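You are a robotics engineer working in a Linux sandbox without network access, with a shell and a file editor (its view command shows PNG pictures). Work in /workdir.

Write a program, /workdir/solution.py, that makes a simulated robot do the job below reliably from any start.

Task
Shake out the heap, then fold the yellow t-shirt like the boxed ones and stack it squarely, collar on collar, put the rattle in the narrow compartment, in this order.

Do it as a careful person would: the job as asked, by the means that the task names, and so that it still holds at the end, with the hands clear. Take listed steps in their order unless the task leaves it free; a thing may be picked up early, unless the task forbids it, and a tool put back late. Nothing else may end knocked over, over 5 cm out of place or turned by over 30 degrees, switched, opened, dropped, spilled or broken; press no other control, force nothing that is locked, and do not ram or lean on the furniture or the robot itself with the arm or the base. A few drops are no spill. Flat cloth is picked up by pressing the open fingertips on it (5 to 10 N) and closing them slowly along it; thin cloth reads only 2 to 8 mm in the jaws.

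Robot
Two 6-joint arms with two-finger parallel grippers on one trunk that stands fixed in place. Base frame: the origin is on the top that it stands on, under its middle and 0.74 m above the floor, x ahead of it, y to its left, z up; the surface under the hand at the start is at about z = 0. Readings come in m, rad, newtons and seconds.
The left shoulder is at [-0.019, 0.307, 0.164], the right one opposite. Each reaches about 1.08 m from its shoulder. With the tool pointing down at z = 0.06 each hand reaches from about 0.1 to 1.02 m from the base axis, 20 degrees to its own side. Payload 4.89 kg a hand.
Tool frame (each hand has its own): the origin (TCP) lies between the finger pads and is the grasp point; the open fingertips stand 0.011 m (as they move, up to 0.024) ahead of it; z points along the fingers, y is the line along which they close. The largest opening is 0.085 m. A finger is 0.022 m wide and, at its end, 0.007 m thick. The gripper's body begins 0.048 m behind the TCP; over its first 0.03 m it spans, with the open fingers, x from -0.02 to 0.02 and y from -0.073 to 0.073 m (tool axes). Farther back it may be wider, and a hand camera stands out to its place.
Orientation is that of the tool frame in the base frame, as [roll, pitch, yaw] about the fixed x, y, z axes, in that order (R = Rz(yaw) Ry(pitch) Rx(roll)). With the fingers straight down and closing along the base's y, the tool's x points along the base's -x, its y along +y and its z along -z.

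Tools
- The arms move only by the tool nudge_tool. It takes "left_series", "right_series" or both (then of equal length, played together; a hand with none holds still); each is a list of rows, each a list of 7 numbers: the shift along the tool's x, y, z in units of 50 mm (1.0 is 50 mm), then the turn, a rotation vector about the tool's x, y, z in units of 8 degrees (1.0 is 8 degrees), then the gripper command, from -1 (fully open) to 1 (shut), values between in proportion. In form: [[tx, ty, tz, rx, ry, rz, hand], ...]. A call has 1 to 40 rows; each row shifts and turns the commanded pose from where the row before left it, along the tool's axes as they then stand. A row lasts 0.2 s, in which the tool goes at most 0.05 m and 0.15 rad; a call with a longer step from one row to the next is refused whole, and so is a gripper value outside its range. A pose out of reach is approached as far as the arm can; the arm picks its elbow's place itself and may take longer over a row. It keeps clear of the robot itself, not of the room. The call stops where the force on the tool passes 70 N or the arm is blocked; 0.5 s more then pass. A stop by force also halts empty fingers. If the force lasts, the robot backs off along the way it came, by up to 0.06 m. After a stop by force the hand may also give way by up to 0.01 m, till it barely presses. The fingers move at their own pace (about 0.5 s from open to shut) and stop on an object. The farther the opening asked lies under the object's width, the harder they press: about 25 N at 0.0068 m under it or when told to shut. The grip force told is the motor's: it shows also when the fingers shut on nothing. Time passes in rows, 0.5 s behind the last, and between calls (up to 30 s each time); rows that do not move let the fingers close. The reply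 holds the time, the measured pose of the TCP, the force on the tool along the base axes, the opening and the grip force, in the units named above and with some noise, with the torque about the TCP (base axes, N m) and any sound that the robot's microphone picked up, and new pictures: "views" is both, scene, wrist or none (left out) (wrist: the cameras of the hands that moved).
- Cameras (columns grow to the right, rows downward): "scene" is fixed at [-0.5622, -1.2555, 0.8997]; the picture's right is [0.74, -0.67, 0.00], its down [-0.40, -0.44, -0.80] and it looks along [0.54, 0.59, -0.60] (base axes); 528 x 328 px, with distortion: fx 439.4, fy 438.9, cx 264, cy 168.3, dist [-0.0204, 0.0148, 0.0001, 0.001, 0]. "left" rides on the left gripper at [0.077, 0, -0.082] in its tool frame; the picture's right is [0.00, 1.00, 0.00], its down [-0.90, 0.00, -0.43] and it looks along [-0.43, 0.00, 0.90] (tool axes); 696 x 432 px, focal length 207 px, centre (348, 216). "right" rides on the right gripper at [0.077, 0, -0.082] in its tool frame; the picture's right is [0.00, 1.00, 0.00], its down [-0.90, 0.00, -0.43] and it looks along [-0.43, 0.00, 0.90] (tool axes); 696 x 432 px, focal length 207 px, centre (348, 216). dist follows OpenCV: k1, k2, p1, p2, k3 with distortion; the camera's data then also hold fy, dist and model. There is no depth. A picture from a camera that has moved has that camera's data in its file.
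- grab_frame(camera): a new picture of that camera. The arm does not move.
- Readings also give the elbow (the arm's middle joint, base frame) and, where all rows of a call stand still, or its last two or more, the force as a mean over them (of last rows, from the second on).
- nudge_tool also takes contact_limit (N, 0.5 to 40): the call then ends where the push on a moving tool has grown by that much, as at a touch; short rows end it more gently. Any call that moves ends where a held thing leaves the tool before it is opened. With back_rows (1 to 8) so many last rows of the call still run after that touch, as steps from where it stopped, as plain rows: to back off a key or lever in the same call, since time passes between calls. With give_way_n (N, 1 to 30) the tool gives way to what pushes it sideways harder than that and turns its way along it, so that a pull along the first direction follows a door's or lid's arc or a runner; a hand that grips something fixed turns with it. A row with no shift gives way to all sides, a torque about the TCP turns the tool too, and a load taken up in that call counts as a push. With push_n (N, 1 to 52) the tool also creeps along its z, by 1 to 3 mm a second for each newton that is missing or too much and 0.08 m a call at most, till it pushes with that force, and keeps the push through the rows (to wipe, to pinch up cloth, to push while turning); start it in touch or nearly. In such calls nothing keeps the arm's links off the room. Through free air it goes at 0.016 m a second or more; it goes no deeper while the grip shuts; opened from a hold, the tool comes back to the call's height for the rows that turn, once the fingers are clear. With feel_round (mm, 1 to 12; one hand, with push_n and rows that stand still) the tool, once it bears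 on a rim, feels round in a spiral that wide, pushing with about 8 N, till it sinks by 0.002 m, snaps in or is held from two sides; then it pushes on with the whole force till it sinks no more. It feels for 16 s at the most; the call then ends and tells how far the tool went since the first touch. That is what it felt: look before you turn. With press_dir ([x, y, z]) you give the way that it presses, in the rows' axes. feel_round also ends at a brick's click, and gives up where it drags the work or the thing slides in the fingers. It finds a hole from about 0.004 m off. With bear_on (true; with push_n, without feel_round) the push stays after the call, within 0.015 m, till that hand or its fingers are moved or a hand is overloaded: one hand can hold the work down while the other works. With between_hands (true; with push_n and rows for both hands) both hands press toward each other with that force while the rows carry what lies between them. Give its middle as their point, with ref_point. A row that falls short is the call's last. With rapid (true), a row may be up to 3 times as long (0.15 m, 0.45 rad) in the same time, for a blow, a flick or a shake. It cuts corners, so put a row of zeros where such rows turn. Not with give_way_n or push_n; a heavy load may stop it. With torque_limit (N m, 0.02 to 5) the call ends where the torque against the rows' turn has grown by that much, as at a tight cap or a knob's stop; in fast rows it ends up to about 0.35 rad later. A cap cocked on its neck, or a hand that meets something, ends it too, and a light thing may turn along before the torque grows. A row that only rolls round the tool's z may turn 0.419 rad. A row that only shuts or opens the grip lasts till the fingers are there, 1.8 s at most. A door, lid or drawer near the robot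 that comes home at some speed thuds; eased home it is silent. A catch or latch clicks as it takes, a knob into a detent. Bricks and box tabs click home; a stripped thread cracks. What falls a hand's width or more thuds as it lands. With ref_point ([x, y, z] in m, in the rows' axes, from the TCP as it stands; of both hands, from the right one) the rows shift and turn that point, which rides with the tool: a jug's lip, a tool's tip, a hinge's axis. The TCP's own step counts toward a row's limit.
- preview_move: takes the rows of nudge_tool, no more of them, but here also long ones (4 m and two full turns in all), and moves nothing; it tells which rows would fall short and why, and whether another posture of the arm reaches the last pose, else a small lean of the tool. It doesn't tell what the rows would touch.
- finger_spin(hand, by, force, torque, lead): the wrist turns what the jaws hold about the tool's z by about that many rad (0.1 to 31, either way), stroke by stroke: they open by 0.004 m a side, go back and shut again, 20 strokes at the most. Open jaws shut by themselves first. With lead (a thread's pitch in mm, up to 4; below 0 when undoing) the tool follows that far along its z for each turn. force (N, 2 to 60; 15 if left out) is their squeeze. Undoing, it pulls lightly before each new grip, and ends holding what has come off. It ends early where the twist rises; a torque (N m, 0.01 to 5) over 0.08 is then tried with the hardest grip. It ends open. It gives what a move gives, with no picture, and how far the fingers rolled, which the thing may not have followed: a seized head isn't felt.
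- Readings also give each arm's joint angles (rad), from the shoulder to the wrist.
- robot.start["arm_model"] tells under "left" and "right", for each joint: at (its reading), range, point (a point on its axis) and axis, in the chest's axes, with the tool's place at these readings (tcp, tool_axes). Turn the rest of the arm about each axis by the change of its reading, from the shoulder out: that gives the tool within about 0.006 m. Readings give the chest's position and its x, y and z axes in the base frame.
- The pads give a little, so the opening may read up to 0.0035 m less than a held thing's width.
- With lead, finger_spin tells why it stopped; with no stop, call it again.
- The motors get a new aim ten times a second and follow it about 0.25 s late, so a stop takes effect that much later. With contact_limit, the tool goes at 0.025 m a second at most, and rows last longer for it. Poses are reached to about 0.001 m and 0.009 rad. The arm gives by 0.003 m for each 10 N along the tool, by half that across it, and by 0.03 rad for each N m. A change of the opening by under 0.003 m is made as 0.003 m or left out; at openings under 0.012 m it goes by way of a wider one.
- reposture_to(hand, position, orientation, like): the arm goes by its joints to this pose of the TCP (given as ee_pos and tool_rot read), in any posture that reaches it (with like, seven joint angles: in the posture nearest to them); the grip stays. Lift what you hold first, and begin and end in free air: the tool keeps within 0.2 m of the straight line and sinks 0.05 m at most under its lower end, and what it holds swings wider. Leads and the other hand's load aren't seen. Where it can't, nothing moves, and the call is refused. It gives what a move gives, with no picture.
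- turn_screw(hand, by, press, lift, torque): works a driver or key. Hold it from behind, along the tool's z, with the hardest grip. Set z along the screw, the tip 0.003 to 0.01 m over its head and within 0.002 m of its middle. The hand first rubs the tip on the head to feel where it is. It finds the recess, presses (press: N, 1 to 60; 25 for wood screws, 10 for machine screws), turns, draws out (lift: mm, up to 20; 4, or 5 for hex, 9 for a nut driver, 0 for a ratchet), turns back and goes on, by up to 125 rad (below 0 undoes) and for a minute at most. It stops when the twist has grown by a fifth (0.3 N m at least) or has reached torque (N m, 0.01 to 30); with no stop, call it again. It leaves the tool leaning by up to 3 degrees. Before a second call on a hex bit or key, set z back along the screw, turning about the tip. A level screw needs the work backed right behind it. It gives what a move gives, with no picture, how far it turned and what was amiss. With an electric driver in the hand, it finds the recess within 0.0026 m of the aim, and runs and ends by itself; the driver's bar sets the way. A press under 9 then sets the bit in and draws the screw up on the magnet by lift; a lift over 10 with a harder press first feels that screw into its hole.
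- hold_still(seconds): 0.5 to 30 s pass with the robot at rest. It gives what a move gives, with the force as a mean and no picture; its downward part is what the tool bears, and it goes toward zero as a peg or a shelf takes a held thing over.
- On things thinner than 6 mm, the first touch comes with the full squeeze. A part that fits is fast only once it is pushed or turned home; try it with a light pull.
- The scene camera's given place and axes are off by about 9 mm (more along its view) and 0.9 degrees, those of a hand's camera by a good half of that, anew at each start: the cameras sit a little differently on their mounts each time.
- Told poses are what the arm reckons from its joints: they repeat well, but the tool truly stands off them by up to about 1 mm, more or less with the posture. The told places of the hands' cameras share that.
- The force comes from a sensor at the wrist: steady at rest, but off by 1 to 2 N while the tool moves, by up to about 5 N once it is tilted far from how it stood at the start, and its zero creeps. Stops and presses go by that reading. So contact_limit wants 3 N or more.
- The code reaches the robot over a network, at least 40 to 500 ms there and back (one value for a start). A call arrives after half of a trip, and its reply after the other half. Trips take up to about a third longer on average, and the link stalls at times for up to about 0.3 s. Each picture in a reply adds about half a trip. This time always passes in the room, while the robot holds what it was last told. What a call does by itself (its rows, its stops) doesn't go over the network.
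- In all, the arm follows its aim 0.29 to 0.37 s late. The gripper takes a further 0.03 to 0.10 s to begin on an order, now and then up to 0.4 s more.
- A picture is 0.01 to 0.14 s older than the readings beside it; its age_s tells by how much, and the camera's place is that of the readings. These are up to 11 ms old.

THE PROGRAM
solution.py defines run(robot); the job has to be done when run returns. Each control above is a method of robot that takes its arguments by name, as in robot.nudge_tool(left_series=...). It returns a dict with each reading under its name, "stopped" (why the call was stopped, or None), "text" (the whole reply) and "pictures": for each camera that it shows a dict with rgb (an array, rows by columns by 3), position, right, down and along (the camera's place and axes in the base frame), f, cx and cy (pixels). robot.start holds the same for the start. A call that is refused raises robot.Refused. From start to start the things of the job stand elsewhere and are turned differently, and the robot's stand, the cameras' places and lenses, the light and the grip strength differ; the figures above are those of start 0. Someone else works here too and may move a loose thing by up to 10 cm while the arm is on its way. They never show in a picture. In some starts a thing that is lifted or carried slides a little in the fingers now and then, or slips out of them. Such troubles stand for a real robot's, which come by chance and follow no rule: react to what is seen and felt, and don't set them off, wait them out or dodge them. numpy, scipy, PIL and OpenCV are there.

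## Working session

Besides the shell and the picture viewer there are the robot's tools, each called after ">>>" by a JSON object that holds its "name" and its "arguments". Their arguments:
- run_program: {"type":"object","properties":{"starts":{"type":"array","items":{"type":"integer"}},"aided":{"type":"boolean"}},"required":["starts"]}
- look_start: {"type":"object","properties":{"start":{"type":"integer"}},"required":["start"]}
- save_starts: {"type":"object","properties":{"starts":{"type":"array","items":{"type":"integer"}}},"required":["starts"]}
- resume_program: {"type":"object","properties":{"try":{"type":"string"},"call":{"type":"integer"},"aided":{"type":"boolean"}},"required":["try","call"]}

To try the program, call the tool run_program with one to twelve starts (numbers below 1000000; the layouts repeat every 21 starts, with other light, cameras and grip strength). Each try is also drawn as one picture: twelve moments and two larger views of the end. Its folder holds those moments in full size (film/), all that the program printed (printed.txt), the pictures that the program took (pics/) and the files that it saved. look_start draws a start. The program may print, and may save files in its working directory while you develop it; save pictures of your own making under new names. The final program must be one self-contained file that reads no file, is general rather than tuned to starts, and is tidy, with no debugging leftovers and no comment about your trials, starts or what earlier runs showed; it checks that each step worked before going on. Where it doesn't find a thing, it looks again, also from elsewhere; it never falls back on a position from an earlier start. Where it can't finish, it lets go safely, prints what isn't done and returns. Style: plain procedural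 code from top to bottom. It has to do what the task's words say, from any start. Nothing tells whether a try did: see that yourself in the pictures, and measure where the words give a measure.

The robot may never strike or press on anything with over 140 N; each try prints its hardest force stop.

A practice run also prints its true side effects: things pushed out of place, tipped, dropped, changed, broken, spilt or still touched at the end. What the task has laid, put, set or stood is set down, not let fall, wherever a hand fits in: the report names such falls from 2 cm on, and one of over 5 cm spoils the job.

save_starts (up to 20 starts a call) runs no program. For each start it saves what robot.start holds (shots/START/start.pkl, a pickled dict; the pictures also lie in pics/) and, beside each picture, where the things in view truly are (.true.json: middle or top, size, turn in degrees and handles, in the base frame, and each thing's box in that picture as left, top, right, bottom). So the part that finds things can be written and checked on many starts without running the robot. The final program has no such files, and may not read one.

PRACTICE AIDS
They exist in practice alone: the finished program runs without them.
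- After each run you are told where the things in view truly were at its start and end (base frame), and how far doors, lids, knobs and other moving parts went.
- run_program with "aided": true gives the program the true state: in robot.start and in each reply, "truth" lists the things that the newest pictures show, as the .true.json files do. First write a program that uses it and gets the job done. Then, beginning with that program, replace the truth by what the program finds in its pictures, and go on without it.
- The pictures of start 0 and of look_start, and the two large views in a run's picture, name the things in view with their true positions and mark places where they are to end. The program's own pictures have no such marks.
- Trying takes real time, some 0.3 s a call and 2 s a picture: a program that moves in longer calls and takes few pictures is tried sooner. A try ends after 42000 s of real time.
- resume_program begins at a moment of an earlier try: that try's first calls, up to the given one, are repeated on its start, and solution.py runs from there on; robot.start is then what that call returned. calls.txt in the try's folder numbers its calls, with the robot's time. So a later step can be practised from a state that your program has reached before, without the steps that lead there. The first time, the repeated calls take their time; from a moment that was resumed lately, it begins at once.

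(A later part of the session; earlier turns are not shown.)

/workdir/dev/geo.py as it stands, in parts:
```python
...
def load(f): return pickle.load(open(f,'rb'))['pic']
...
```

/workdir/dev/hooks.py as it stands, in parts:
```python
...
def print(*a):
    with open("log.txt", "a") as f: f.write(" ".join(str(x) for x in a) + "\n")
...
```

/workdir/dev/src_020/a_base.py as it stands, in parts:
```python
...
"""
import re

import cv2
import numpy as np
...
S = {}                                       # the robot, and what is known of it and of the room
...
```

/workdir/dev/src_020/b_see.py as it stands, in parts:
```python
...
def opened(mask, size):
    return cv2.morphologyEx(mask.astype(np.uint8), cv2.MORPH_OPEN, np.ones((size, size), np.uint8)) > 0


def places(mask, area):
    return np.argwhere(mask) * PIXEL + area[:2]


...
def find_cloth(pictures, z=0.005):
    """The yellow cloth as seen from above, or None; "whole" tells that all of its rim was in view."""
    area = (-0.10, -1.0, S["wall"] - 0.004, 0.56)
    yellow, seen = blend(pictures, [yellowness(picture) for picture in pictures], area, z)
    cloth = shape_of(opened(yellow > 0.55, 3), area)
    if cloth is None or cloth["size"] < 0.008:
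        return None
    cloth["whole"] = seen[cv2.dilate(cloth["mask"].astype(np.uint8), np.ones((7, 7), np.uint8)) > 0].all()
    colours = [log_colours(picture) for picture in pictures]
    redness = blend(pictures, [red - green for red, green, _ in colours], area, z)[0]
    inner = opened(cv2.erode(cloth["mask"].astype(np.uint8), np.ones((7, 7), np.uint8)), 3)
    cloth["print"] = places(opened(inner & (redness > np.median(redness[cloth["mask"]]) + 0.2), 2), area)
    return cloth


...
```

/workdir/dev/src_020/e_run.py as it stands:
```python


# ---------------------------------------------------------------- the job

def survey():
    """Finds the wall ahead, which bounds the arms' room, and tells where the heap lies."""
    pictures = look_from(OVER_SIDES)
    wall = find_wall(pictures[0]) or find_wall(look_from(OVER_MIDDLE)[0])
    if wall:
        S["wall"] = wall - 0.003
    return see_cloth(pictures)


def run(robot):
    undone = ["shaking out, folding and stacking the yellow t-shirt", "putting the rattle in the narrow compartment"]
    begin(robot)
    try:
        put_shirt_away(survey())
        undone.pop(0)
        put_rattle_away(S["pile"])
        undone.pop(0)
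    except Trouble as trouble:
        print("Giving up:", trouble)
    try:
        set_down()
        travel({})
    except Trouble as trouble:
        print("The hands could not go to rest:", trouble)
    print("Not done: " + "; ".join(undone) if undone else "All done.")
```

```bash
cd /workdir && grep -E "cloth size" runs/020_start212/log.txt | cut -c1-330; grep -hE "cloth size" runs/020_start*/log.txt runs/018_start*/log.txt | python3 -c "
import sys,re
R=[]
for l in sys.stdin:
    m=re.search(r'size ([0-9.]+)',l); k=re.search(r\"'(open\w*|spread\w*|flat\w*)': ([0-9.]+)\",l)
    if m and k and float(m[1])>0.118: R.append((float(m[1]),float(k[2])))
print(sorted(R))
"; cat runs/020_start212/printed.txt | tail -20; ls runs/020_start212
```

```text
  p001 cloth size 0.0306 whole True print 0 {'centre': [0.553, -0.654, 0.028], 'corners': [[0.462, -0.575, 0.013], [0.537, -0.765, 0.011], [0.67, -0.703, 0.007], [0.558, -0.554, 0.038]], 'top_z': 0.073, 'own_corners': [[0.49, -0.635, 0.002], [0.519, -0.723, 0.002], [0.549, -0.75, 0.001], [0.51, -0.571, 0.001]], 'lies_open': 0.2,
  p003 cloth size 0.0296 whole True print 0 {'centre': [0.553, -0.654, 0.028], 'corners': [[0.462, -0.575, 0.013], [0.537, -0.765, 0.011], [0.67, -0.703, 0.007], [0.558, -0.554, 0.038]], 'top_z': 0.073, 'own_corners': [[0.49, -0.635, 0.002], [0.519, -0.723, 0.002], [0.549, -0.75, 0.001], [0.51, -0.571, 0.001]], 'lies_open': 0.2,
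  p004 cloth size 0.0598 whole True print 0 {'centre': [0.362, -0.066, 0.013], 'corners': [[0.302, 0.126, 0.01], [0.321, -0.24, 0.006], [0.435, -0.275, 0.022], [0.405, 0.149, 0.003]], 'top_z': 0.042, 'own_corners': [[0.324, -0.043, 0.006], [0.405, 0.149, 0.003], [0.303, 0.124, 0.003], [0.407, -0.218, 0.001]], 'lies_open': 0.42, 
  p005 cloth size 0.0915 whole True print 0 {'centre': [0.386, -0.059, 0.006], 'corners': [[0.266, -0.237, 0.034], [0.483, -0.227, 0.002], [0.574, 0.075, 0.002], [0.293, 0.2, 0.017]], 'top_z': 0.038, 'own_corners': [[0.469, -0.043, 0.014], [0.296, 0.199, 0.007], [0.576, 0.063, 0.002], [0.327, -0.209, 0.019]], 'lies_open': 0.62, 
  p006 cloth size 0.1257 whole True print 781 {'centre': [0.389, -0.036, 0.005], 'corners': [[0.254, 0.14, 0.002], [0.243, -0.205, 0.015], [0.61, -0.175, 0.002], [0.603, 0.135, 0.002]], 'top_z': 0.049, 'own_corners': [[0.61, -0.175, 0.002], [0.603, 0.135, 0.002], [0.302, 0.169, 0.002], [0.299, -0.167, 0.001]], 'lies_open': 0.83,
  p007 cloth size 0.1356 whole True print 819 {'centre': [0.417, -0.043, 0.004], 'corners': [[0.271, 0.13, 0.009], [0.262, -0.211, 0.008], [0.625, -0.199, 0.002], [0.635, 0.113, 0.002]], 'top_z': 0.026, 'own_corners': [[0.625, -0.199, 0.002], [0.635, 0.113, 0.002], [0.343, 0.131, 0.001], [0.337, -0.189, 0.001]], 'lies_open': 0.9
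  p008 cloth size 0.1286 whole True print 0 {'centre': [0.457, -0.042, 0.005], 'corners': [[0.244, -0.199, 0.005], [0.566, -0.242, 0.008], [0.603, 0.127, 0.011], [0.244, 0.113, 0.011]], 'top_z': 0.04, 'own_corners': [[0.244, -0.199, 0.005], [0.244, 0.113, 0.011], [0.545, 0.189, 0.011], [0.537, -0.259, 0.017]], 'lies_open': 0.87,
  p009 cloth size 0.0560 whole True print 0 {'centre': [0.368, -0.058, 0.017], 'corners': [[0.417, 0.199, 0.003], [0.3, -0.224, 0.003], [0.436, -0.193, 0.03], [0.426, 0.198, 0.007]], 'top_z': 0.049, 'own_corners': [[0.359, 0.0, 0.002], [0.417, 0.199, 0.003], [0.301, -0.083, 0.005], [0.309, -0.195, 0.001]], 'lies_open': 0.39, 'ne
  p010 cloth size 0.0934 whole True print 0 {'centre': [0.397, -0.058, 0.007], 'corners': [[0.277, 0.19, 0.01], [0.292, -0.272, 0.022], [0.567, -0.144, 0.01], [0.594, 0.082, 0.009]], 'top_z': 0.032, 'own_corners': [[0.448, -0.031, 0.002], [0.28, 0.186, 0.002], [0.596, 0.071, 0.01], [0.302, -0.254, 0.003]], 'lies_open': 0.64, 'ne
  p011 cloth size 0.1155 whole True print 0 {'centre': [0.485, -0.032, 0.006], 'corners': [[0.216, -0.007, 0.008], [0.432, -0.219, 0.005], [0.64, -0.127, 0.007], [0.447, 0.212, 0.003]], 'top_z': 0.031, 'own_corners': [[0.404, -0.178, 0.002], [0.216, -0.007, 0.008], [0.458, 0.212, 0.004], [0.616, -0.181, 0.007]], 'lies_open': 0.7
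  p012 cloth size 0.0467 whole True print 21 {'centre': [0.345, -0.03, 0.017], 'corners': [[0.206, 0.064, 0.002], [0.417, -0.286, 0.016], [0.426, -0.272, 0.005], [0.349, 0.122, 0.009]], 'top_z': 0.067, 'own_corners': [[0.393, -0.022, 0.008], [0.419, -0.277, 0.01], [0.382, 0.035, 0.013], [0.213, 0.048, 0.008]], 'lies_open': 0.34,
  p013 cloth size 0.0917 whole True print 335 {'centre': [0.402, -0.034, 0.006], 'corners': [[0.288, 0.179, 0.014], [0.291, -0.29, 0.006], [0.593, -0.169, 0.004], [0.494, 0.139, 0.002]], 'top_z': 0.027, 'own_corners': [[0.484, -0.053, 0.009], [0.296, -0.281, 0.005], [0.596, -0.158, 0.006], [0.307, 0.177, 0.013]], 'lies_open': 0.
  p014 cloth size 0.1159 whole True print 0 {'centre': [0.396, -0.053, 0.007], 'corners': [[0.26, 0.132, 0.007], [0.26, -0.225, 0.009], [0.602, -0.225, 0.003], [0.601, 0.06, 0.006]], 'top_z': 0.048, 'own_corners': [[0.585, 0.074, 0.004], [0.599, -0.214, 0.002], [0.296, -0.205, 0.001], [0.319, 0.126, 0.008]], 'lies_open': 0.78, '
  p015 cloth size 0.1276 whole True print 0 {'centre': [0.426, -0.032, 0.006], 'corners': [[0.276, -0.207, 0.015], [0.627, -0.188, 0.005], [0.64, 0.1, 0.007], [0.286, 0.133, 0.005]], 'top_z': 0.025, 'own_corners': [[0.63, 0.108, 0.004], [0.624, -0.179, 0.001], [0.32, -0.184, 0.001], [0.364, 0.127, 0.007]], 'lies_open': 0.85, 'ne
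  p016 cloth size 0.1004 whole True print 0 {'centre': [0.424, -0.061, 0.007], 'corners': [[0.276, -0.208, 0.015], [0.631, -0.193, 0.003], [0.637, 0.033, 0.01], [0.252, 0.063, 0.011]], 'top_z': 0.034, 'own_corners': [[0.632, -0.01, 0.017], [0.63, -0.182, 0.002], [0.32, -0.184, 0.001], [0.353, -0.006, 0.016]], 'lies_open': 0.68, 
  p017 cloth size 0.0749 whole True print 0 {'centre': [0.427, -0.035, 0.009], 'corners': [[0.229, -0.096, 0.01], [0.633, -0.128, 0.02], [0.637, 0.034, 0.01], [0.252, 0.065, 0.006]], 'top_z': 0.035, 'own_corners': [[0.632, -0.008, 0.017], [0.639, -0.107, 0.022], [0.324, -0.069, 0.018], [0.348, 0.03, 0.014]], 'lies_open': 0.51, '
  p018 cloth size 0.0398 whole True print 0 {'centre': [0.35, -0.028, 0.016], 'corners': [[0.23, -0.095, 0.009], [0.428, -0.126, 0.022], [0.445, 0.056, 0.02], [0.254, 0.067, 0.006]], 'top_z': 0.062, 'own_corners': [[0.258, 0.038, 0.013], [0.24, -0.08, 0.021], [0.324, -0.07, 0.015], [0.35, 0.03, 0.013]], 'lies_open': 0.27, 'neck'
  p019 cloth size 0.0377 whole True print 1065 {'centre': [0.502, -0.035, 0.018], 'corners': [[0.412, 0.055, 0.023], [0.415, -0.124, 0.016], [0.615, -0.106, 0.022], [0.608, 0.044, 0.001]], 'top_z': 0.049, 'own_corners': [[0.566, 0.035, 0.003], [0.552, -0.115, 0.002], [0.54, -0.079, 0.025], [0.529, 0.017, 0.022]], 'lies_open': 0.
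  p021 cloth size 0.0376 whole True print 1033 {'centre': [0.502, -0.035, 0.018], 'corners': [[0.412, 0.055, 0.023], [0.415, -0.124, 0.016], [0.615, -0.106, 0.022], [0.608, 0.044, 0.001]], 'top_z': 0.049, 'own_corners': [[0.566, 0.035, 0.003], [0.552, -0.115, 0.002], [0.54, -0.079, 0.025], [0.529, 0.017, 0.022]], 'lies_open': 0.
  p022 cloth size 0.0404 whole True print 1063 {'centre': [0.23, -0.684, 0.059], 'corners': [[0.13, -0.765, 0.059], [0.31, -0.798, 0.047], [0.336, -0.596, 0.056], [0.132, -0.596, 0.061]], 'top_z': 0.08, 'own_corners': [[0.31, -0.609, 0.053], [0.32, -0.767, 0.05], [0.265, -0.73, 0.059], [0.265, -0.624, 0.06]], 'lies_open': 0.29, 
[]
calls.txt
film
film.png
log.txt
p001_cloth.pkl
p002_pile.pkl
p003_cloth.pkl
p004_cloth.pkl
p005_cloth.pkl
p006_cloth.pkl
p007_cloth.pkl
p008_cloth.pkl
p009_cloth.pkl
p010_cloth.pkl
p011_cloth.pkl
p012_cloth.pkl
p013_cloth.pkl
p014_cloth.pkl
p015_cloth.pkl
p016_cloth.pkl
p017_cloth.pkl
p018_cloth.pkl
p019_cloth.pkl
p020_pile.pkl
p021_cloth.pkl
p022_cloth.pkl
p023_comp.pkl
p024_rattle.pkl
p025_rattle.pkl
p026_rattle.pkl
p027_rattle.pkl
p028_rattle.pkl
pics
printed.txt
solution.py
```

```bash
cd /workdir && grep -E "p022 cloth size" runs/020_start212/log.txt; grep -E "p017 cloth size" runs/020_start230/log.txt; cat runs/020_start212/printed.txt | head -30; cat dev/off.py; cat dev/big.py
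```

```text
  p022 cloth size 0.0404 whole True print 1063 {'centre': [0.23, -0.684, 0.059], 'corners': [[0.13, -0.765, 0.059], [0.31, -0.798, 0.047], [0.336, -0.596, 0.056], [0.132, -0.596, 0.061]], 'top_z': 0.08, 'own_corners': [[0.31, -0.609, 0.053], [0.32, -0.767, 0.05], [0.265, -0.73, 0.059], [0.265, -0.624, 0.06]], 'lies_open': 0.29, 'neck': [0.344, -0.693, 0.047]}
  p017 cloth size 0.0394 whole True print 993 {'centre': [0.211, -0.722, 0.059], 'corners': [[0.104, -0.792, 0.065], [0.306, -0.83, 0.063], [0.32, -0.637, 0.056], [0.134, -0.633, 0.07]], 'top_z': 0.082, 'own_corners': [[0.322, -0.651, 0.054], [0.289, -0.806, 0.06], [0.223, -0.757, 0.05], [0.247, -0.667, 0.054]], 'lies_open': 0.28, 'neck': [0.321, -0.747, 0.047]}
# offline helpers: load the source parts and feed them saved pictures
import sys, pickle, glob, time, json, os
from PIL import Image
for f in sorted(glob.glob('/workdir/src/[a-y]_*.py')): exec(compile(open(f).read(), f, 'exec'))
np.set_printoptions(precision=3, suppress=True, linewidth=200)
class Rb:
    class Refused(Exception): pass
    def __init__(s, st): s.start=pickle.load(open(f'/workdir/shots/{st%21 if st%21<20 else 0}/start.pkl','rb'))
    def grab_frame(s, camera): return {'pictures':{camera:s.pic}}
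def feed(pic, hand='right'):
    A=np.array([[0,1,0],[-0.9026,0,-0.4305],[-0.4305,0,0.9026]]); B=np.array([pic['right'],pic['down'],pic['along']])
    R=B.T@A; S['tool'][hand]=(pic['position']-R@[0.077,0,-0.082],R); S['robot'].pic=pic
    return take_picture(hand)
def old(f, hand='right'): return feed(pickle.load(open(f,'rb'))['pic'],hand)
def rgb_top(pics, area, z=0.005):
    return np.dstack([blend(pics,[p['rgb'][...,k] for p in pics],area,z)[0] for k in range(3)]).clip(0,255).astype(np.uint8).copy()
def dots(im, area, pts, c, r=0):
    for q in np.atleast_2d(pts): cv2.circle(im,(int(round((q[1]-area[1])/PIXEL)),int(round((q[0]-area[0])/PIXEL))),r,c,1)
def sheet(out, ims, cols, sc=1):
    h=max(i.shape[0] for i in ims); w=max(i.shape[1] for i in ims)
    ims=[np.pad(i,((0,h-i.shape[0]),(0,w-i.shape[1]),(0,0))) for i in ims]
    while len(ims)%cols: ims.append(ims[0]*0)
    im=np.vstack([np.hstack(ims[i:i+cols]) for i in range(0,len(ims),cols)])
    if sc!=1: im=cv2.resize(im,None,fx=sc,fy=sc,interpolation=cv2.INTER_AREA if sc<1 else cv2.INTER_CUBIC)
    Image.fromarray(im).save(out)
def label(im,t,y=12): cv2.putText(im,t,(3,y),0,0.42,(0,0,160))
def shows(sh): return ' '.join('%s %.1f/%.1f'%(k[:3],*sh['shows'][k]) for k in ('collar','shoulder','sleeve','cuff','side','hem'))
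# big.py out cols scale files... : tight, enlarged views from above
exec(open('/workdir/dev/off.py').read())
out,cols,sc=sys.argv[1],int(sys.argv[2]),float(sys.argv[3]); ims=[]
for f in sys.argv[4:]:
    d=pickle.load(open(f,'rb')); S['wall']=d['wall']
    if 'pic' in d:
        im=d['pic']['rgb'].copy()
        if 'scene' in f:
            t=[t for t in d['truth'] if t['name'].startswith('yellow')][0]['centre']; c=(project(d['pic'],t)+100).astype(int)
            im=cv2.resize(np.pad(im,((100,100),(100,100),(0,0)))[c[1]-70:c[1]+70,c[0]-70:c[0]+70],None,fx=2*sc,fy=2*sc,interpolation=cv2.INTER_CUBIC)
        label(im,f[5:]); ims.append(im); continue
    P=d['pictures']; z=d.get('z',0.045); c=find_cloth(P,z) if 'z' in d else None
    lo,hi=(c['outline'].min(0)-0.03,c['outline'].max(0)+0.03) if c is not None else ((0.0,-0.95),(0.45,-0.5))
    area=(*lo,*hi); im=cv2.resize(rgb_top(P,area,z),None,fx=sc,fy=sc,interpolation=cv2.INTER_CUBIC)
    px=lambda q:(int((q[1]-area[1])/PIXEL*sc),int((q[0]-area[0])/PIXEL*sc))
    if not os.environ.get('RAW'):
        for th in d.get('truth') or []:
            if th['name'].startswith('yellow'):
                for q,col in zip(th['own_corners']+[th['neck']],[(0,0,255),(0,160,255),(255,0,0),(255,0,255),(0,200,0)]): cv2.circle(im,px(q),4,col,1)
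    for g in np.arange(-1,1,0.05):
        cv2.line(im,(px((0,g))[0],0),(px((0,g))[0],5),(0,0,0)); cv2.line(im,(0,px((g,0))[1]),(5,px((g,0))[1]),(0,0,0))
    label(im,f[5:-4],18); ims.append(im)
sheet(out,ims,cols,1)
```

```bash
cd /workdir && python3 dev/big.py v/a.png 3 1.5 runs/020_start215/p01[012789]_cloth.pkl runs/020_start220/p01[567]_cloth.pkl && grep -A14 "STAGE t=169 > fold_side" runs/020_start215/log.txt | cut -c1-220;  grep -A26 "STAGE t=304 > fold_side" runs/020_start215/log.txt | cut -c1-220
```

```text
STAGE t=169 > fold_side
  plan room 0.030 cpu 0.0 {'left': array([ 0.258, -0.165, -0.003, -0.968,  0.   , -0.   ,  0.028]), 'right': array([ 0.518, -0.211, -0.003, -0.968, -0.   ,  0.   ,  0.032])}  
 63 move 18 rows t=174.7 dt=6.0 real 51 l [ 0.255 -0.164  0.027] w=0.0279 F=[-1.5, 0.9, 10.3] r [ 0.519 -0.212  0.026] w=0.0325 F=[0.2, 0.0, 12.4] 
 64 move  6 rows t=176.8 dt=2.1 real 105 l [ 0.256 -0.143  0.045] w=0.0051 F=[0.2, -0.2, 0.0] r [ 0.518 -0.185  0.057] w=0.0051 F=[0.1, 0.2, -0.5] 
 65 move 15 rows t=180.9 dt=4.1 real 191 l [ 0.26  -0.041  0.154] w=0.0239 F=[-0.1, 0.1, 0.0] r [ 0.522 -0.005  0.154] w=0.0224 F=[0.9, 0.0, -0.2] 
 66 move 14 rows t=184.6 dt=3.7 real 32 l [0.43  0.099 0.313] w=0.0851 F=[0.0, 0.1, 0.2] r [ 0.43  -0.18   0.314] w=0.0851 F=[0.4, -0.3, -0.6] 
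  p011 cloth size 0.0968 whole True print 0 {'centre': [0.459, -0.006, 0.007], 'corners': [[0.247, -0.086, 0.003], [0.633, -0.126, 0.015], [0.597, 0.14, 0.007], [0.251, 0.128, 0.008]], 'top_z': 0.048, 'own_corners': [[0.
STAGE t=185 < fold_side origin=[ 0.665 -0.04 ] axis=[-1.     0.031]
STAGE t=185 > fold_side
  plan room 0.035 cpu 0.0 {'left': array([ 0.558,  0.135, -0.003, -1.795, -0.   ,  0.   ,  0.032]), 'right': array([ 0.277,  0.113, -0.003, -1.795,  0.   , -0.   ,  0.028])}  
 69 move 18 rows t=190.4 dt=5.8 real 66 l [0.559 0.134 0.026] w=0.0319 F=[-1.4, 1.1, 12.0] r [0.277 0.114 0.026] w=0.0283 F=[-1.2, -2.8, 12.3] 
 70 move  6 rows t=192.6 dt=2.2 real 149 l [0.557 0.108 0.056] w=0.0040 F=[0.3, 0.7, -0.1] r [0.276 0.091 0.046] w=0.0025 F=[-0.1, -0.1, 0.0] 
 71 move 15 rows t=196.7 dt=4.1 real 206 l [ 0.552 -0.062  0.154] w=0.0239 F=[0.3, 0.5, 0.3] r [ 0.272 -0.026  0.153] w=0.0243 F=[0.1, -0.4, -0.8] 
 72 move 14 rows t=200.5 dt=3.8 real 28 l [0.43  0.1   0.313] w=0.0851 F=[-0.2, 0.4, -0.1] r [ 0.431 -0.179  0.312] w=0.0851 F=[-0.1, -0.2, 0.0] 
  p012 cloth size 0.0686 whole True print 0 {'centre': [0.457, -0.045, 0.009], 'corners': [[0.246, 0.027, 0.013], [0.235, -0.096, 0.012], [0.637, -0.134, 0.018], [0.639, 0.041, 0.019]], 'top_z': 0.045, 'own_corners': [[0
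STAGE t=304 > fold_side
  plan room 0.017 cpu 0.0 {'left': array([ 0.352,  0.117, -0.003,  2.982,  0.   ,  0.   ,  0.032]), 'right': array([ 0.594,  0.074, -0.003,  2.982, -0.   , -0.   ,  0.028])}  
111 move 18 rows t=309.8 dt=5.9 real 29 l [0.353 0.117 0.026] w=0.0325 F=[-1.6, 0.6, 10.0] r [0.596 0.074 0.026] w=0.0289 F=[-0.8, -0.9, 7.3] 
112 move  6 rows t=311.9 dt=2.1 real 63 l [0.355 0.09  0.057] w=0.0047 F=[0.1, 0.4, -0.4] r [0.597 0.056 0.039] w=0.0047 F=[0.1, -0.2, -0.3] 
113 move 15 rows t=316.0 dt=4.1 real 107 l [ 0.362 -0.088  0.155] w=0.0249 F=[0.5, -0.3, -0.6] r [ 0.599 -0.024  0.154] w=0.0243 F=[0.3, 0.7, -0.5] 
114 move 25 rows t=322.0 dt=6.0 real 20 l [0.431 0.099 0.314] w=0.0851 F=[0.3, 0.3, 0.1] r [ 0.431 -0.181  0.314] w=0.0851 F=[0.3, -0.5, -0.5] 
  p018 cloth size 0.0968 whole True print 0 {'centre': [0.429, -0.081, 0.007], 'corners': [[0.233, 0.026, 0.007], [0.292, -0.23, 0.011], [0.635, -0.194, 0.011], [0.633, 0.027, 0.009]], 'top_z': 0.033, 'own_corners': [[0.
STAGE t=322 < fold_side origin=[ 0.218 -0.064] axis=[0.999 0.043]
STAGE t=322 > fold_side
  plan room 0.024 cpu 0.0 {'left': array([ 0.601, -0.175, -0.003,  2.478, -0.   , -0.   ,  0.028]), 'right': array([ 0.369, -0.221, -0.003,  2.478,  0.   ,  0.   ,  0.032])}  
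117 move 18 rows t=327.6 dt=5.6 real 53 l [ 0.601 -0.174  0.026] w=0.0289 F=[-1.7, 1.9, 11.0] r [ 0.369 -0.222  0.027] w=0.0329 F=[-1.0, -1.0, 10.8] 
118 move  6 rows t=329.8 dt=2.2 real 101 l [ 0.599 -0.154  0.04 ] w=0.0032 F=[-0.1, -0.4, 0.1] r [ 0.367 -0.195  0.054] w=0.0051 F=[1.1, -0.1, -0.7] 
119 move 15 rows t=334.1 dt=4.3 real 150 l [ 0.597 -0.063  0.154] w=0.0239 F=[-0.3, 0.0, -0.1] r [ 0.361 -0.039  0.154] w=0.0243 F=[0.0, 0.4, -0.5] 
120 move 14 rows t=337.8 dt=3.7 real 16 l [0.43  0.1   0.314] w=0.0851 F=[0.6, -0.2, 0.3] r [ 0.43  -0.181  0.313] w=0.0851 F=[0.0, 0.4, 0.0] 
  p019 cloth size 0.0678 whole True print 0 {'centre': [0.429, -0.033, 0.009], 'corners': [[0.235, 0.049, 0.006], [0.224, -0.093, 0.008], [0.631, -0.114, 0.039], [0.636, 0.047, 0.009]], 'top_z': 0.045, 'own_corners': [[0
STAGE t=338 < fold_side origin=[ 0.219 -0.04 ] axis=[0.999 0.034]
STAGE t=338 > fold_hem
NEAT p019 False origin=[ 0.22 -0.03] axis=[ 1.    -0.006] length=0.43 width=0.167 want 0.418 0.180 out 0.005 0.007
STAGE t=338 < fold_hem Trouble the sides are not folded neatly
Starting over: the sides are not folded neatly
STAGE t=338 > set_down
123 move  2 rows t=340.2 dt=2.4 real 5 l [0.43  0.1   0.314] w=0.0851 F=[0.7, -0.1, 0.2] r [ 0.43  -0.181  0.313] w=0.0851 F=[0.0, 0.6, -0.3] 
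STAGE t=340 < set_down 
124 move  3 rows t=341.7 dt=1.5 real 5 l [0.43  0.1   0.314] w=0.0851 F=[0.5, -0.4, 0.5] r [ 0.43  -0.18   0.314] w=0.0851 F=[-0.3, 0.2, -0.3] 
  p020 cloth size 0.0678 whole True print 0 {'centre': [0.429, -0.033, 0.009], 'corners': [[0.235, 0.049, 0.006], [0.224, -0.093, 0.008], [0.631, -0.114, 0.039], [0.636, 0.047, 0.009]], 'top_z': 0.045, 'own_corners': [[0
STAGE t=342 > shake_out
READ p020 size 0.068 score 0.54 front False col 0.3/0.8 sho 0.7/0.0 sle 0.8/0.2 cuf 0.4/0.0 sid 0.0/0.0 hem 0.0/0.0 flat False hem False
```

View /workdir/v/a.png

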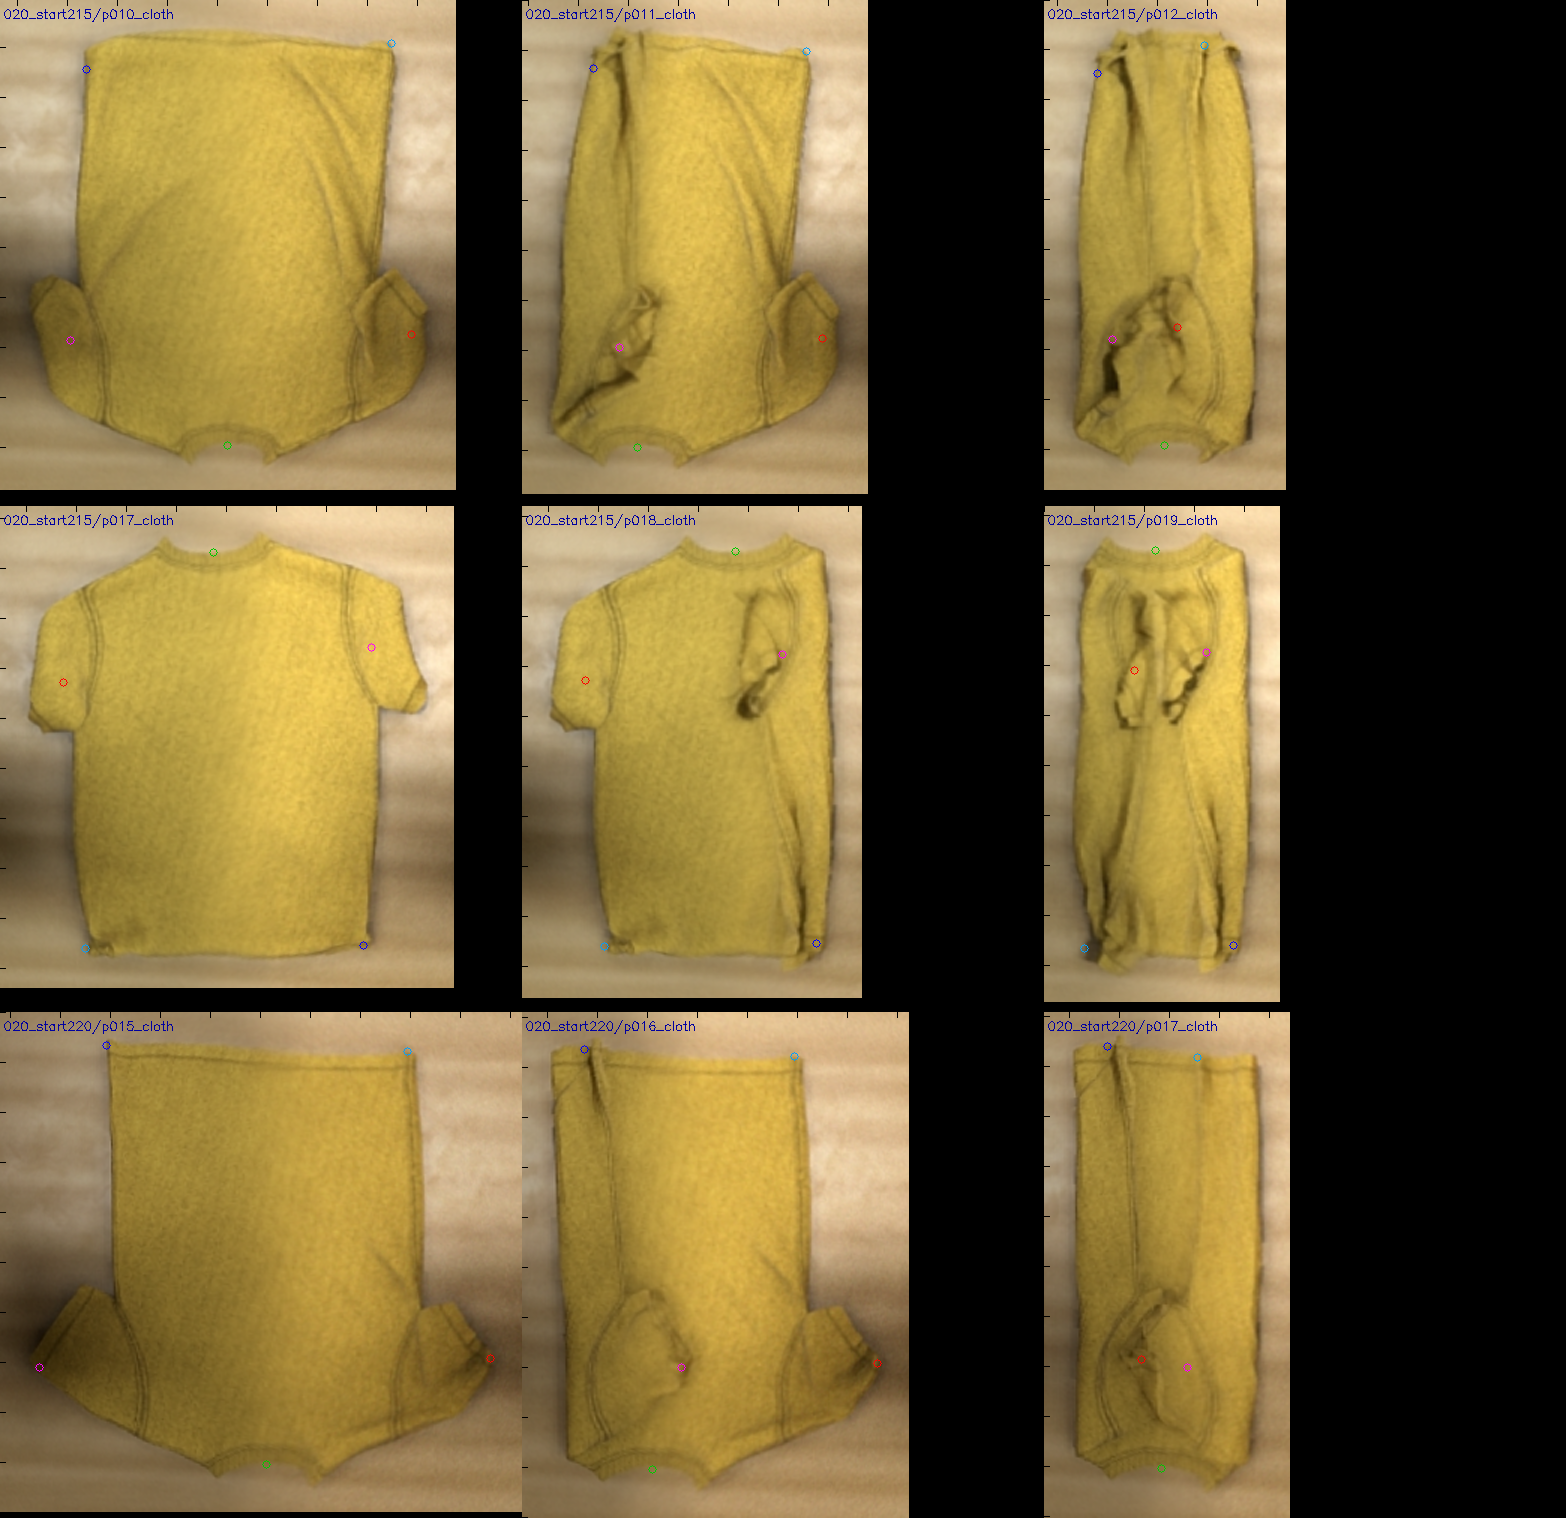

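```bash
cd /workdir && python3 dev/big.py v/a.png 4 1.15 runs/020_start230/p00[567]_cloth.pkl runs/020_start230/p010_cloth.pkl runs/020_start232/p00[89]_cloth.pkl runs/020_start232/p010_cloth.pkl runs/020_start212/p011_cloth.pkl runs/020_start216/p00[789]_cloth.pkl runs/020_start216/p015_cloth.pkl runs/020_start217/p00[78]_cloth.pkl runs/020_start217/p010_cloth.pkl runs/020_start219/p012_cloth.pkl
```

```text
(no output)
```

View /workdir/v/a.png

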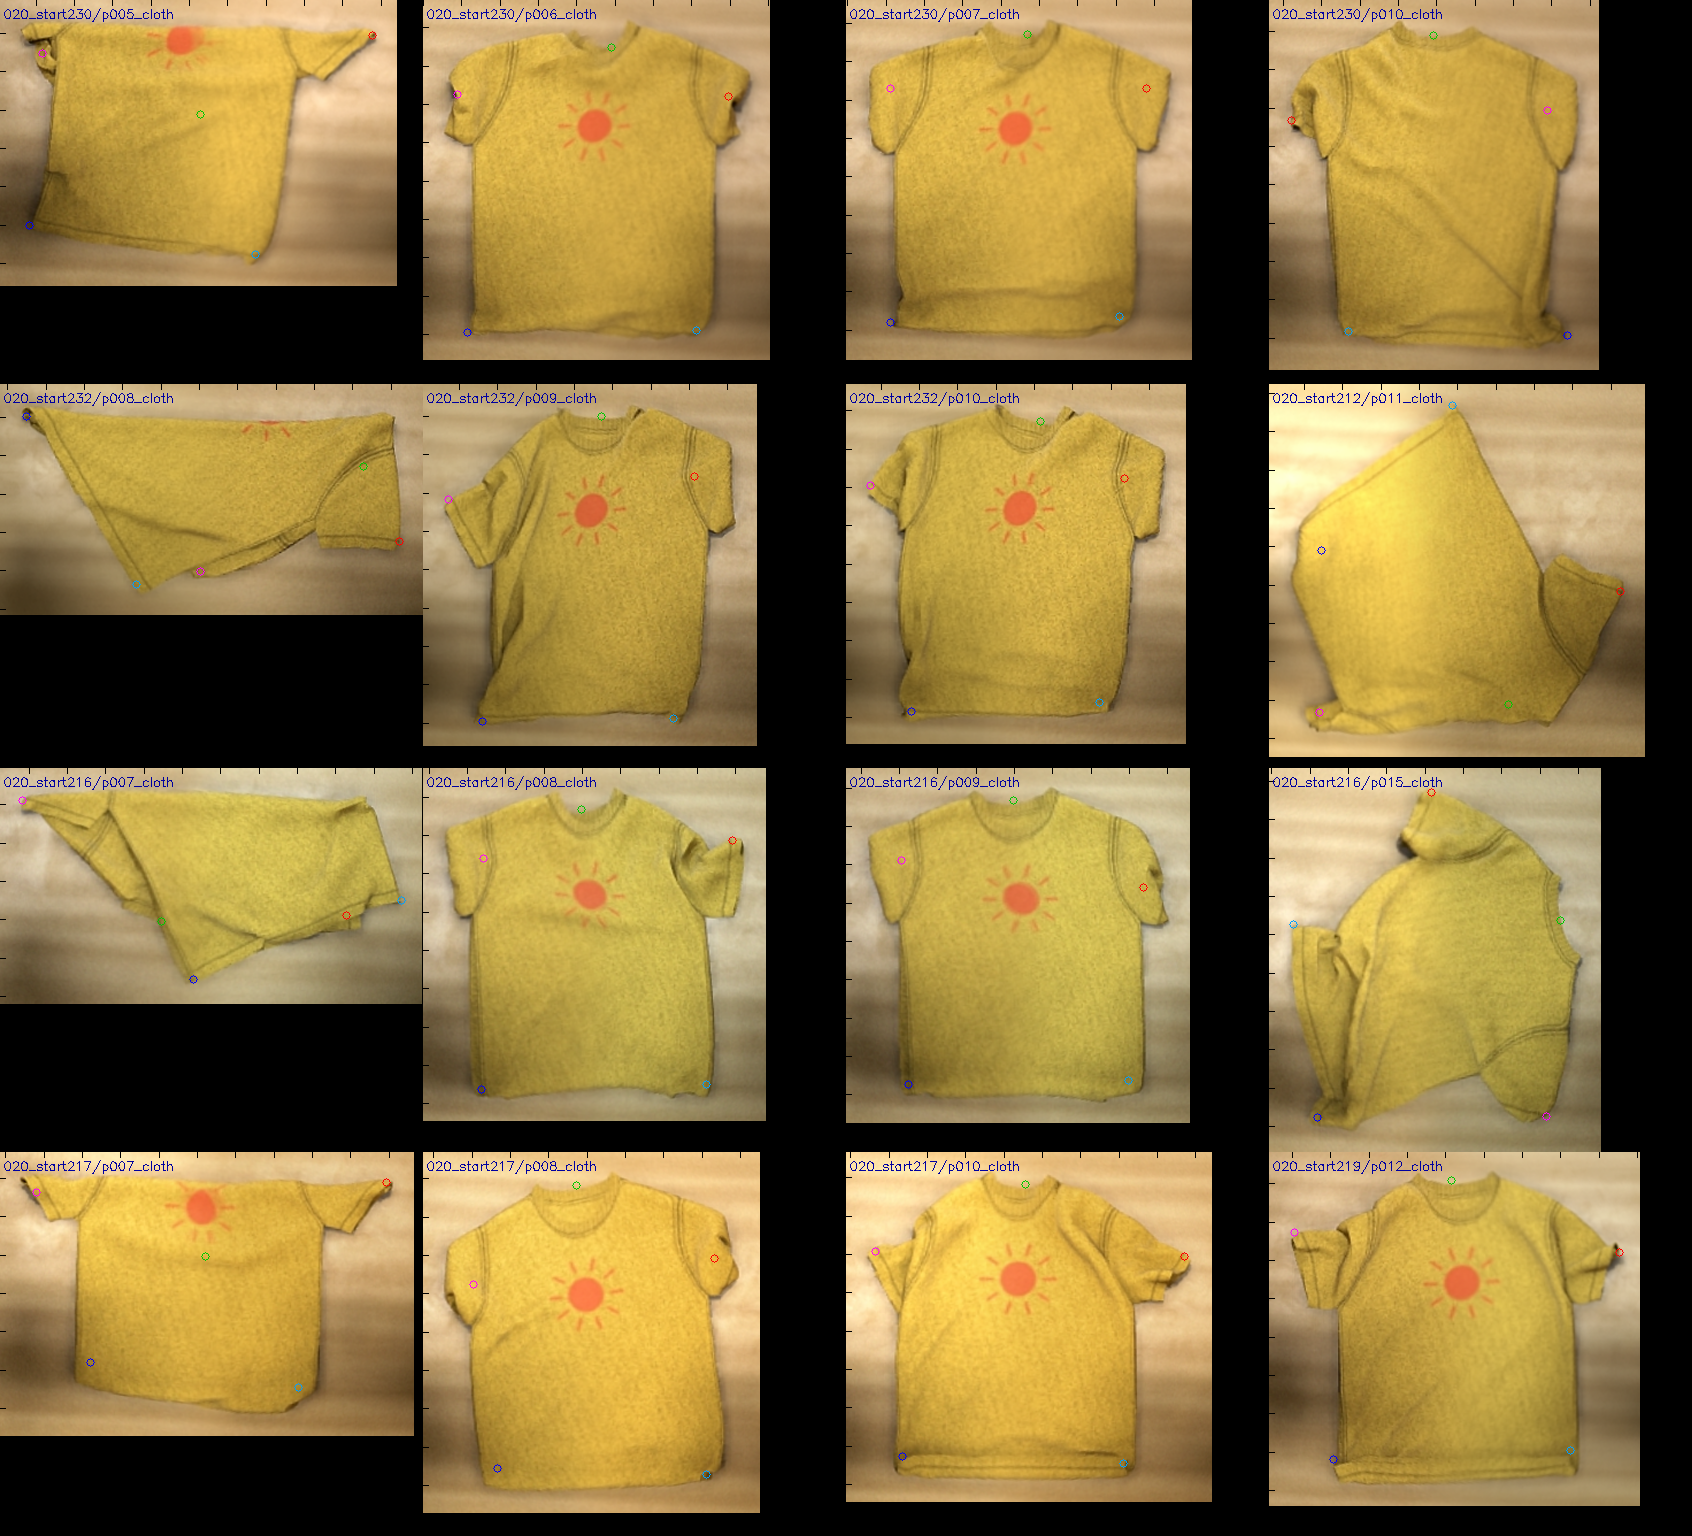

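```bash
cd /workdir && grep -A8 "STAGE t=63 > shake_by_shoulders" runs/020_start218/log.txt | cut -c1-260; grep -A8 "STAGE t=81 > shake_by_shoulders" runs/020_start218/log.txt | cut -c1-260; grep -h "force on the tool passed" runs/0{16,17,18,19,20}*/log.txt | cut -c1-250; grep -B3 -A3 "passed its limit" runs/020_start218/calls.txt | cut -c1-600 | head -20; python3 dev/big.py v/a.png 2 2 runs/020_start218/p00[56]_cloth.pkl
```

```text
STAGE t=63 > shake_by_shoulders
  plan room 0.009 cpu 0.5 {'left': array([   0.555,   -0.044,   -0.003, -129.404,    0.   ,    0.   ,    0.035]), 'right': array([ 0.381, -0.251, -0.003, 50.596,  0.   ,  0.   ,  0.035])} 40 -1.0
 25 move 35 rows t=73.6 dt=10.9 real 70 l [ 0.557 -0.045  0.025] w=0.0357 F=[-1.3, 1.0, 6.3] r [ 0.381 -0.249  0.026] w=0.0354 F=[-2.0, -0.1, 7.1] 
 26 move 17 rows t=75.3 dt=1.7 real 131 l [ 0.557 -0.045  0.027] w=0.0031 F=[-0.3, 0.3, 1.9] r [ 0.382 -0.249  0.027] w=0.0048 F=[-0.3, 0.5, 3.7] stopped in row 5 (right hand): the force on the tool passed its limit at 86 N (the readings are from after the
STAGE t=75 < shake_by_shoulders Trouble a move ended early: stopped in row 5 (right hand): the force on the tool passed its limit at 86 N (the readings are from after the stop); the commanded pose is now the measured one
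Trying again: a move ended early: stopped in row 5 (right hand): the force on the tool passed its limit at 86 N (the readings are from after the stop); the commanded pose is now the measured one
STAGE t=75 > set_down
 27 move  2 rows t=76.9 dt=1.6 real 86 l [ 0.557 -0.044  0.041] w=0.0031 F=[-0.1, -0.1, 0.0] r [ 0.383 -0.248  0.041] w=0.0048 F=[0.0, 0.8, -1.1] 
 28 move  4 rows t=78.7 dt=1.8 real 61 l [ 0.558 -0.045  0.154] w=0.0401 F=[0.3, 0.7, 0.3] r [ 0.382 -0.249  0.154] w=0.0401 F=[0.0, 0.0, -0.7] 
STAGE t=81 > shake_by_shoulders
  plan room 0.009 cpu 0.5 {'left': array([   0.556,   -0.049,   -0.003, -131.129,    0.   ,    0.   ,    0.035]), 'right': array([ 0.383, -0.257, -0.003, 48.871,  0.   ,  0.   ,  0.035])} 40 -1.0
 32 move 14 rows t=88.3 dt=6.9 real 63 l [ 0.556 -0.05   0.025] w=0.0354 F=[-1.7, 1.0, 11.1] r [ 0.384 -0.257  0.026] w=0.0354 F=[-2.6, -0.9, 13.2] 
 33 move 17 rows t=92.8 dt=4.5 real 338 l [0.31  0.096 0.423] w=0.0031 F=[0.2, 0.1, -0.3] r [ 0.309 -0.177  0.423] w=0.0051 F=[-0.1, 0.8, -1.4] 
 34 move 17 rows t=97.5 dt=4.7 real 207 l [0.644 0.097 0.418] w=0.0031 F=[-0.9, -0.6, 0.9] r [ 0.644 -0.177  0.419] w=0.0051 F=[2.3, -2.6, 1.6] 
 35 move 21 rows t=102.7 dt=5.2 real 285 l [0.219 0.098 0.154] w=0.0354 F=[0.1, 0.1, 0.1] r [ 0.22  -0.176  0.154] w=0.0354 F=[-0.3, 1.0, -1.3] 
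STAGE t=103 < shake_by_shoulders 
 36 move  8 rows t=105.5 dt=2.8 real 10 l [0.43  0.1   0.315] w=0.0847 F=[-0.5, 0.6, -0.3] r [ 0.431 -0.179  0.313] w=0.0853 F=[-0.5, 0.1, -1.2] 
  p007 cloth size 0.1211 whole True print 1104 {'centre': [0.383, -0.033, 0.006], 'corners': [[0.256, 0.147, 0.011], [0.245, -0.205, 0.011], [0.604, -0.174, 0.011], [0.579, 0.135, 0.005]], 'top_z': 0.058, 'own_corners': [[0.601, -0.168, 0.002], [0.579, 0.135, 
 26 move 17 rows t=75.3 dt=1.7 real 131 l [ 0.557 -0.045  0.027] w=0.0031 F=[-0.3, 0.3, 1.9] r [ 0.382 -0.249  0.027] w=0.0048 F=[-0.3, 0.5, 3.7] stopped in row 5 (right hand): the force on the tool passed its limit at 86 N (the readings are from aft
STAGE t=75 < shake_by_shoulders Trouble a move ended early: stopped in row 5 (right hand): the force on the tool passed its limit at 86 N (the readings are from after the stop); the commanded pose is now the measured one
Trying again: a move ended early: stopped in row 5 (right hand): the force on the tool passed its limit at 86 N (the readings are from after the stop); the commanded pose is now the measured one
```

View /workdir/v/a.png

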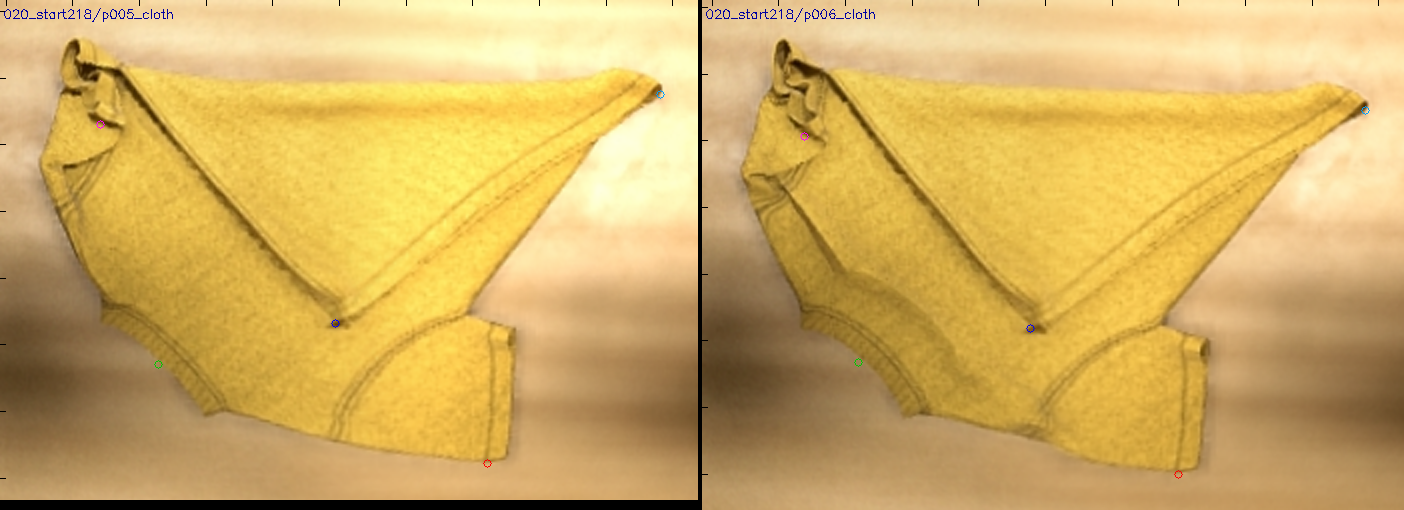

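```bash
cd /workdir && python3 - <<'EOF'
import re
def sub(path, old, new):
    s=open(path).read(); assert s.count(old)==1,(path,s.count(old),old[:60]); open(path,'w').write(s.replace(old,new))
B,C,A,E='src/b_see.py','src/c_do.py','src/a_base.py','src/e_run.py'
sub(A,"import re\n","import re\nimport time\n")
sub(B,'''    inner = opened(cv2.erode(cloth["mask"].astype(np.uint8), np.ones((7, 7), np.uint8)), 3)
    cloth["print"] = places(opened(inner & (redness > np.median(redness[cloth["mask"]]) + 0.2), 2), area)
''','''    redness = redness - np.median(redness[cloth["mask"]])
    inner = cv2.erode(cloth["mask"].astype(np.uint8), np.ones((7, 7), np.uint8)) > 0
    bays = cv2.morphologyEx(cloth["mask"].astype(np.uint8), cv2.MORPH_CLOSE, np.ones((41, 41), np.uint8)) > 0
    cloth["print"] = places(opened((inner & (redness > 0.2)) | (bays & (redness > 0.5)), 2), area)
''')
EOF
cat > /tmp/t20.py <<'EOF'
exec(open('/workdir/dev/off.py').read())
for f in sorted(glob.glob('/workdir/runs/020*/p*_cloth.pkl')):
    d=pickle.load(open(f,'rb')); S['wall']=d['wall']
    c=find_cloth(d['pictures'],d['z'])
    if c is None: continue
    k=f.split('/')[-1][:4]
    old=[l for l in open(os.path.dirname(f)+'/log.txt') if l.startswith('  '+k+' cloth')][0]
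    o=int(re.search(r'print (\d+)',old)[1])
    if abs(o-len(c['print']))>15 or (o>22)!=(len(c['print'])>22): print(f[14:],'%.3f'%c['size'],o,len(c['print']))
EOF
time python3 /tmp/t20.py
```

```text
020_start214/p014_cloth.pkl 0.072 32 366
020_start214/p015_cloth.pkl 0.071 13 395
020_start214/p016_cloth.pkl 0.071 13 394
020_start215/p014_cloth.pkl 0.057 14 58
020_start216/p006_cloth.pkl 0.055 23 174
020_start217/p007_cloth.pkl 0.095 0 193
020_start220/p005_cloth.pkl 0.098 0 195
020_start230/p005_cloth.pkl 0.094 4 293
020_start230/p008_cloth.pkl 0.051 60 374
real	0m36.750s
user	0m30.858s
sys	0m8.290s
```

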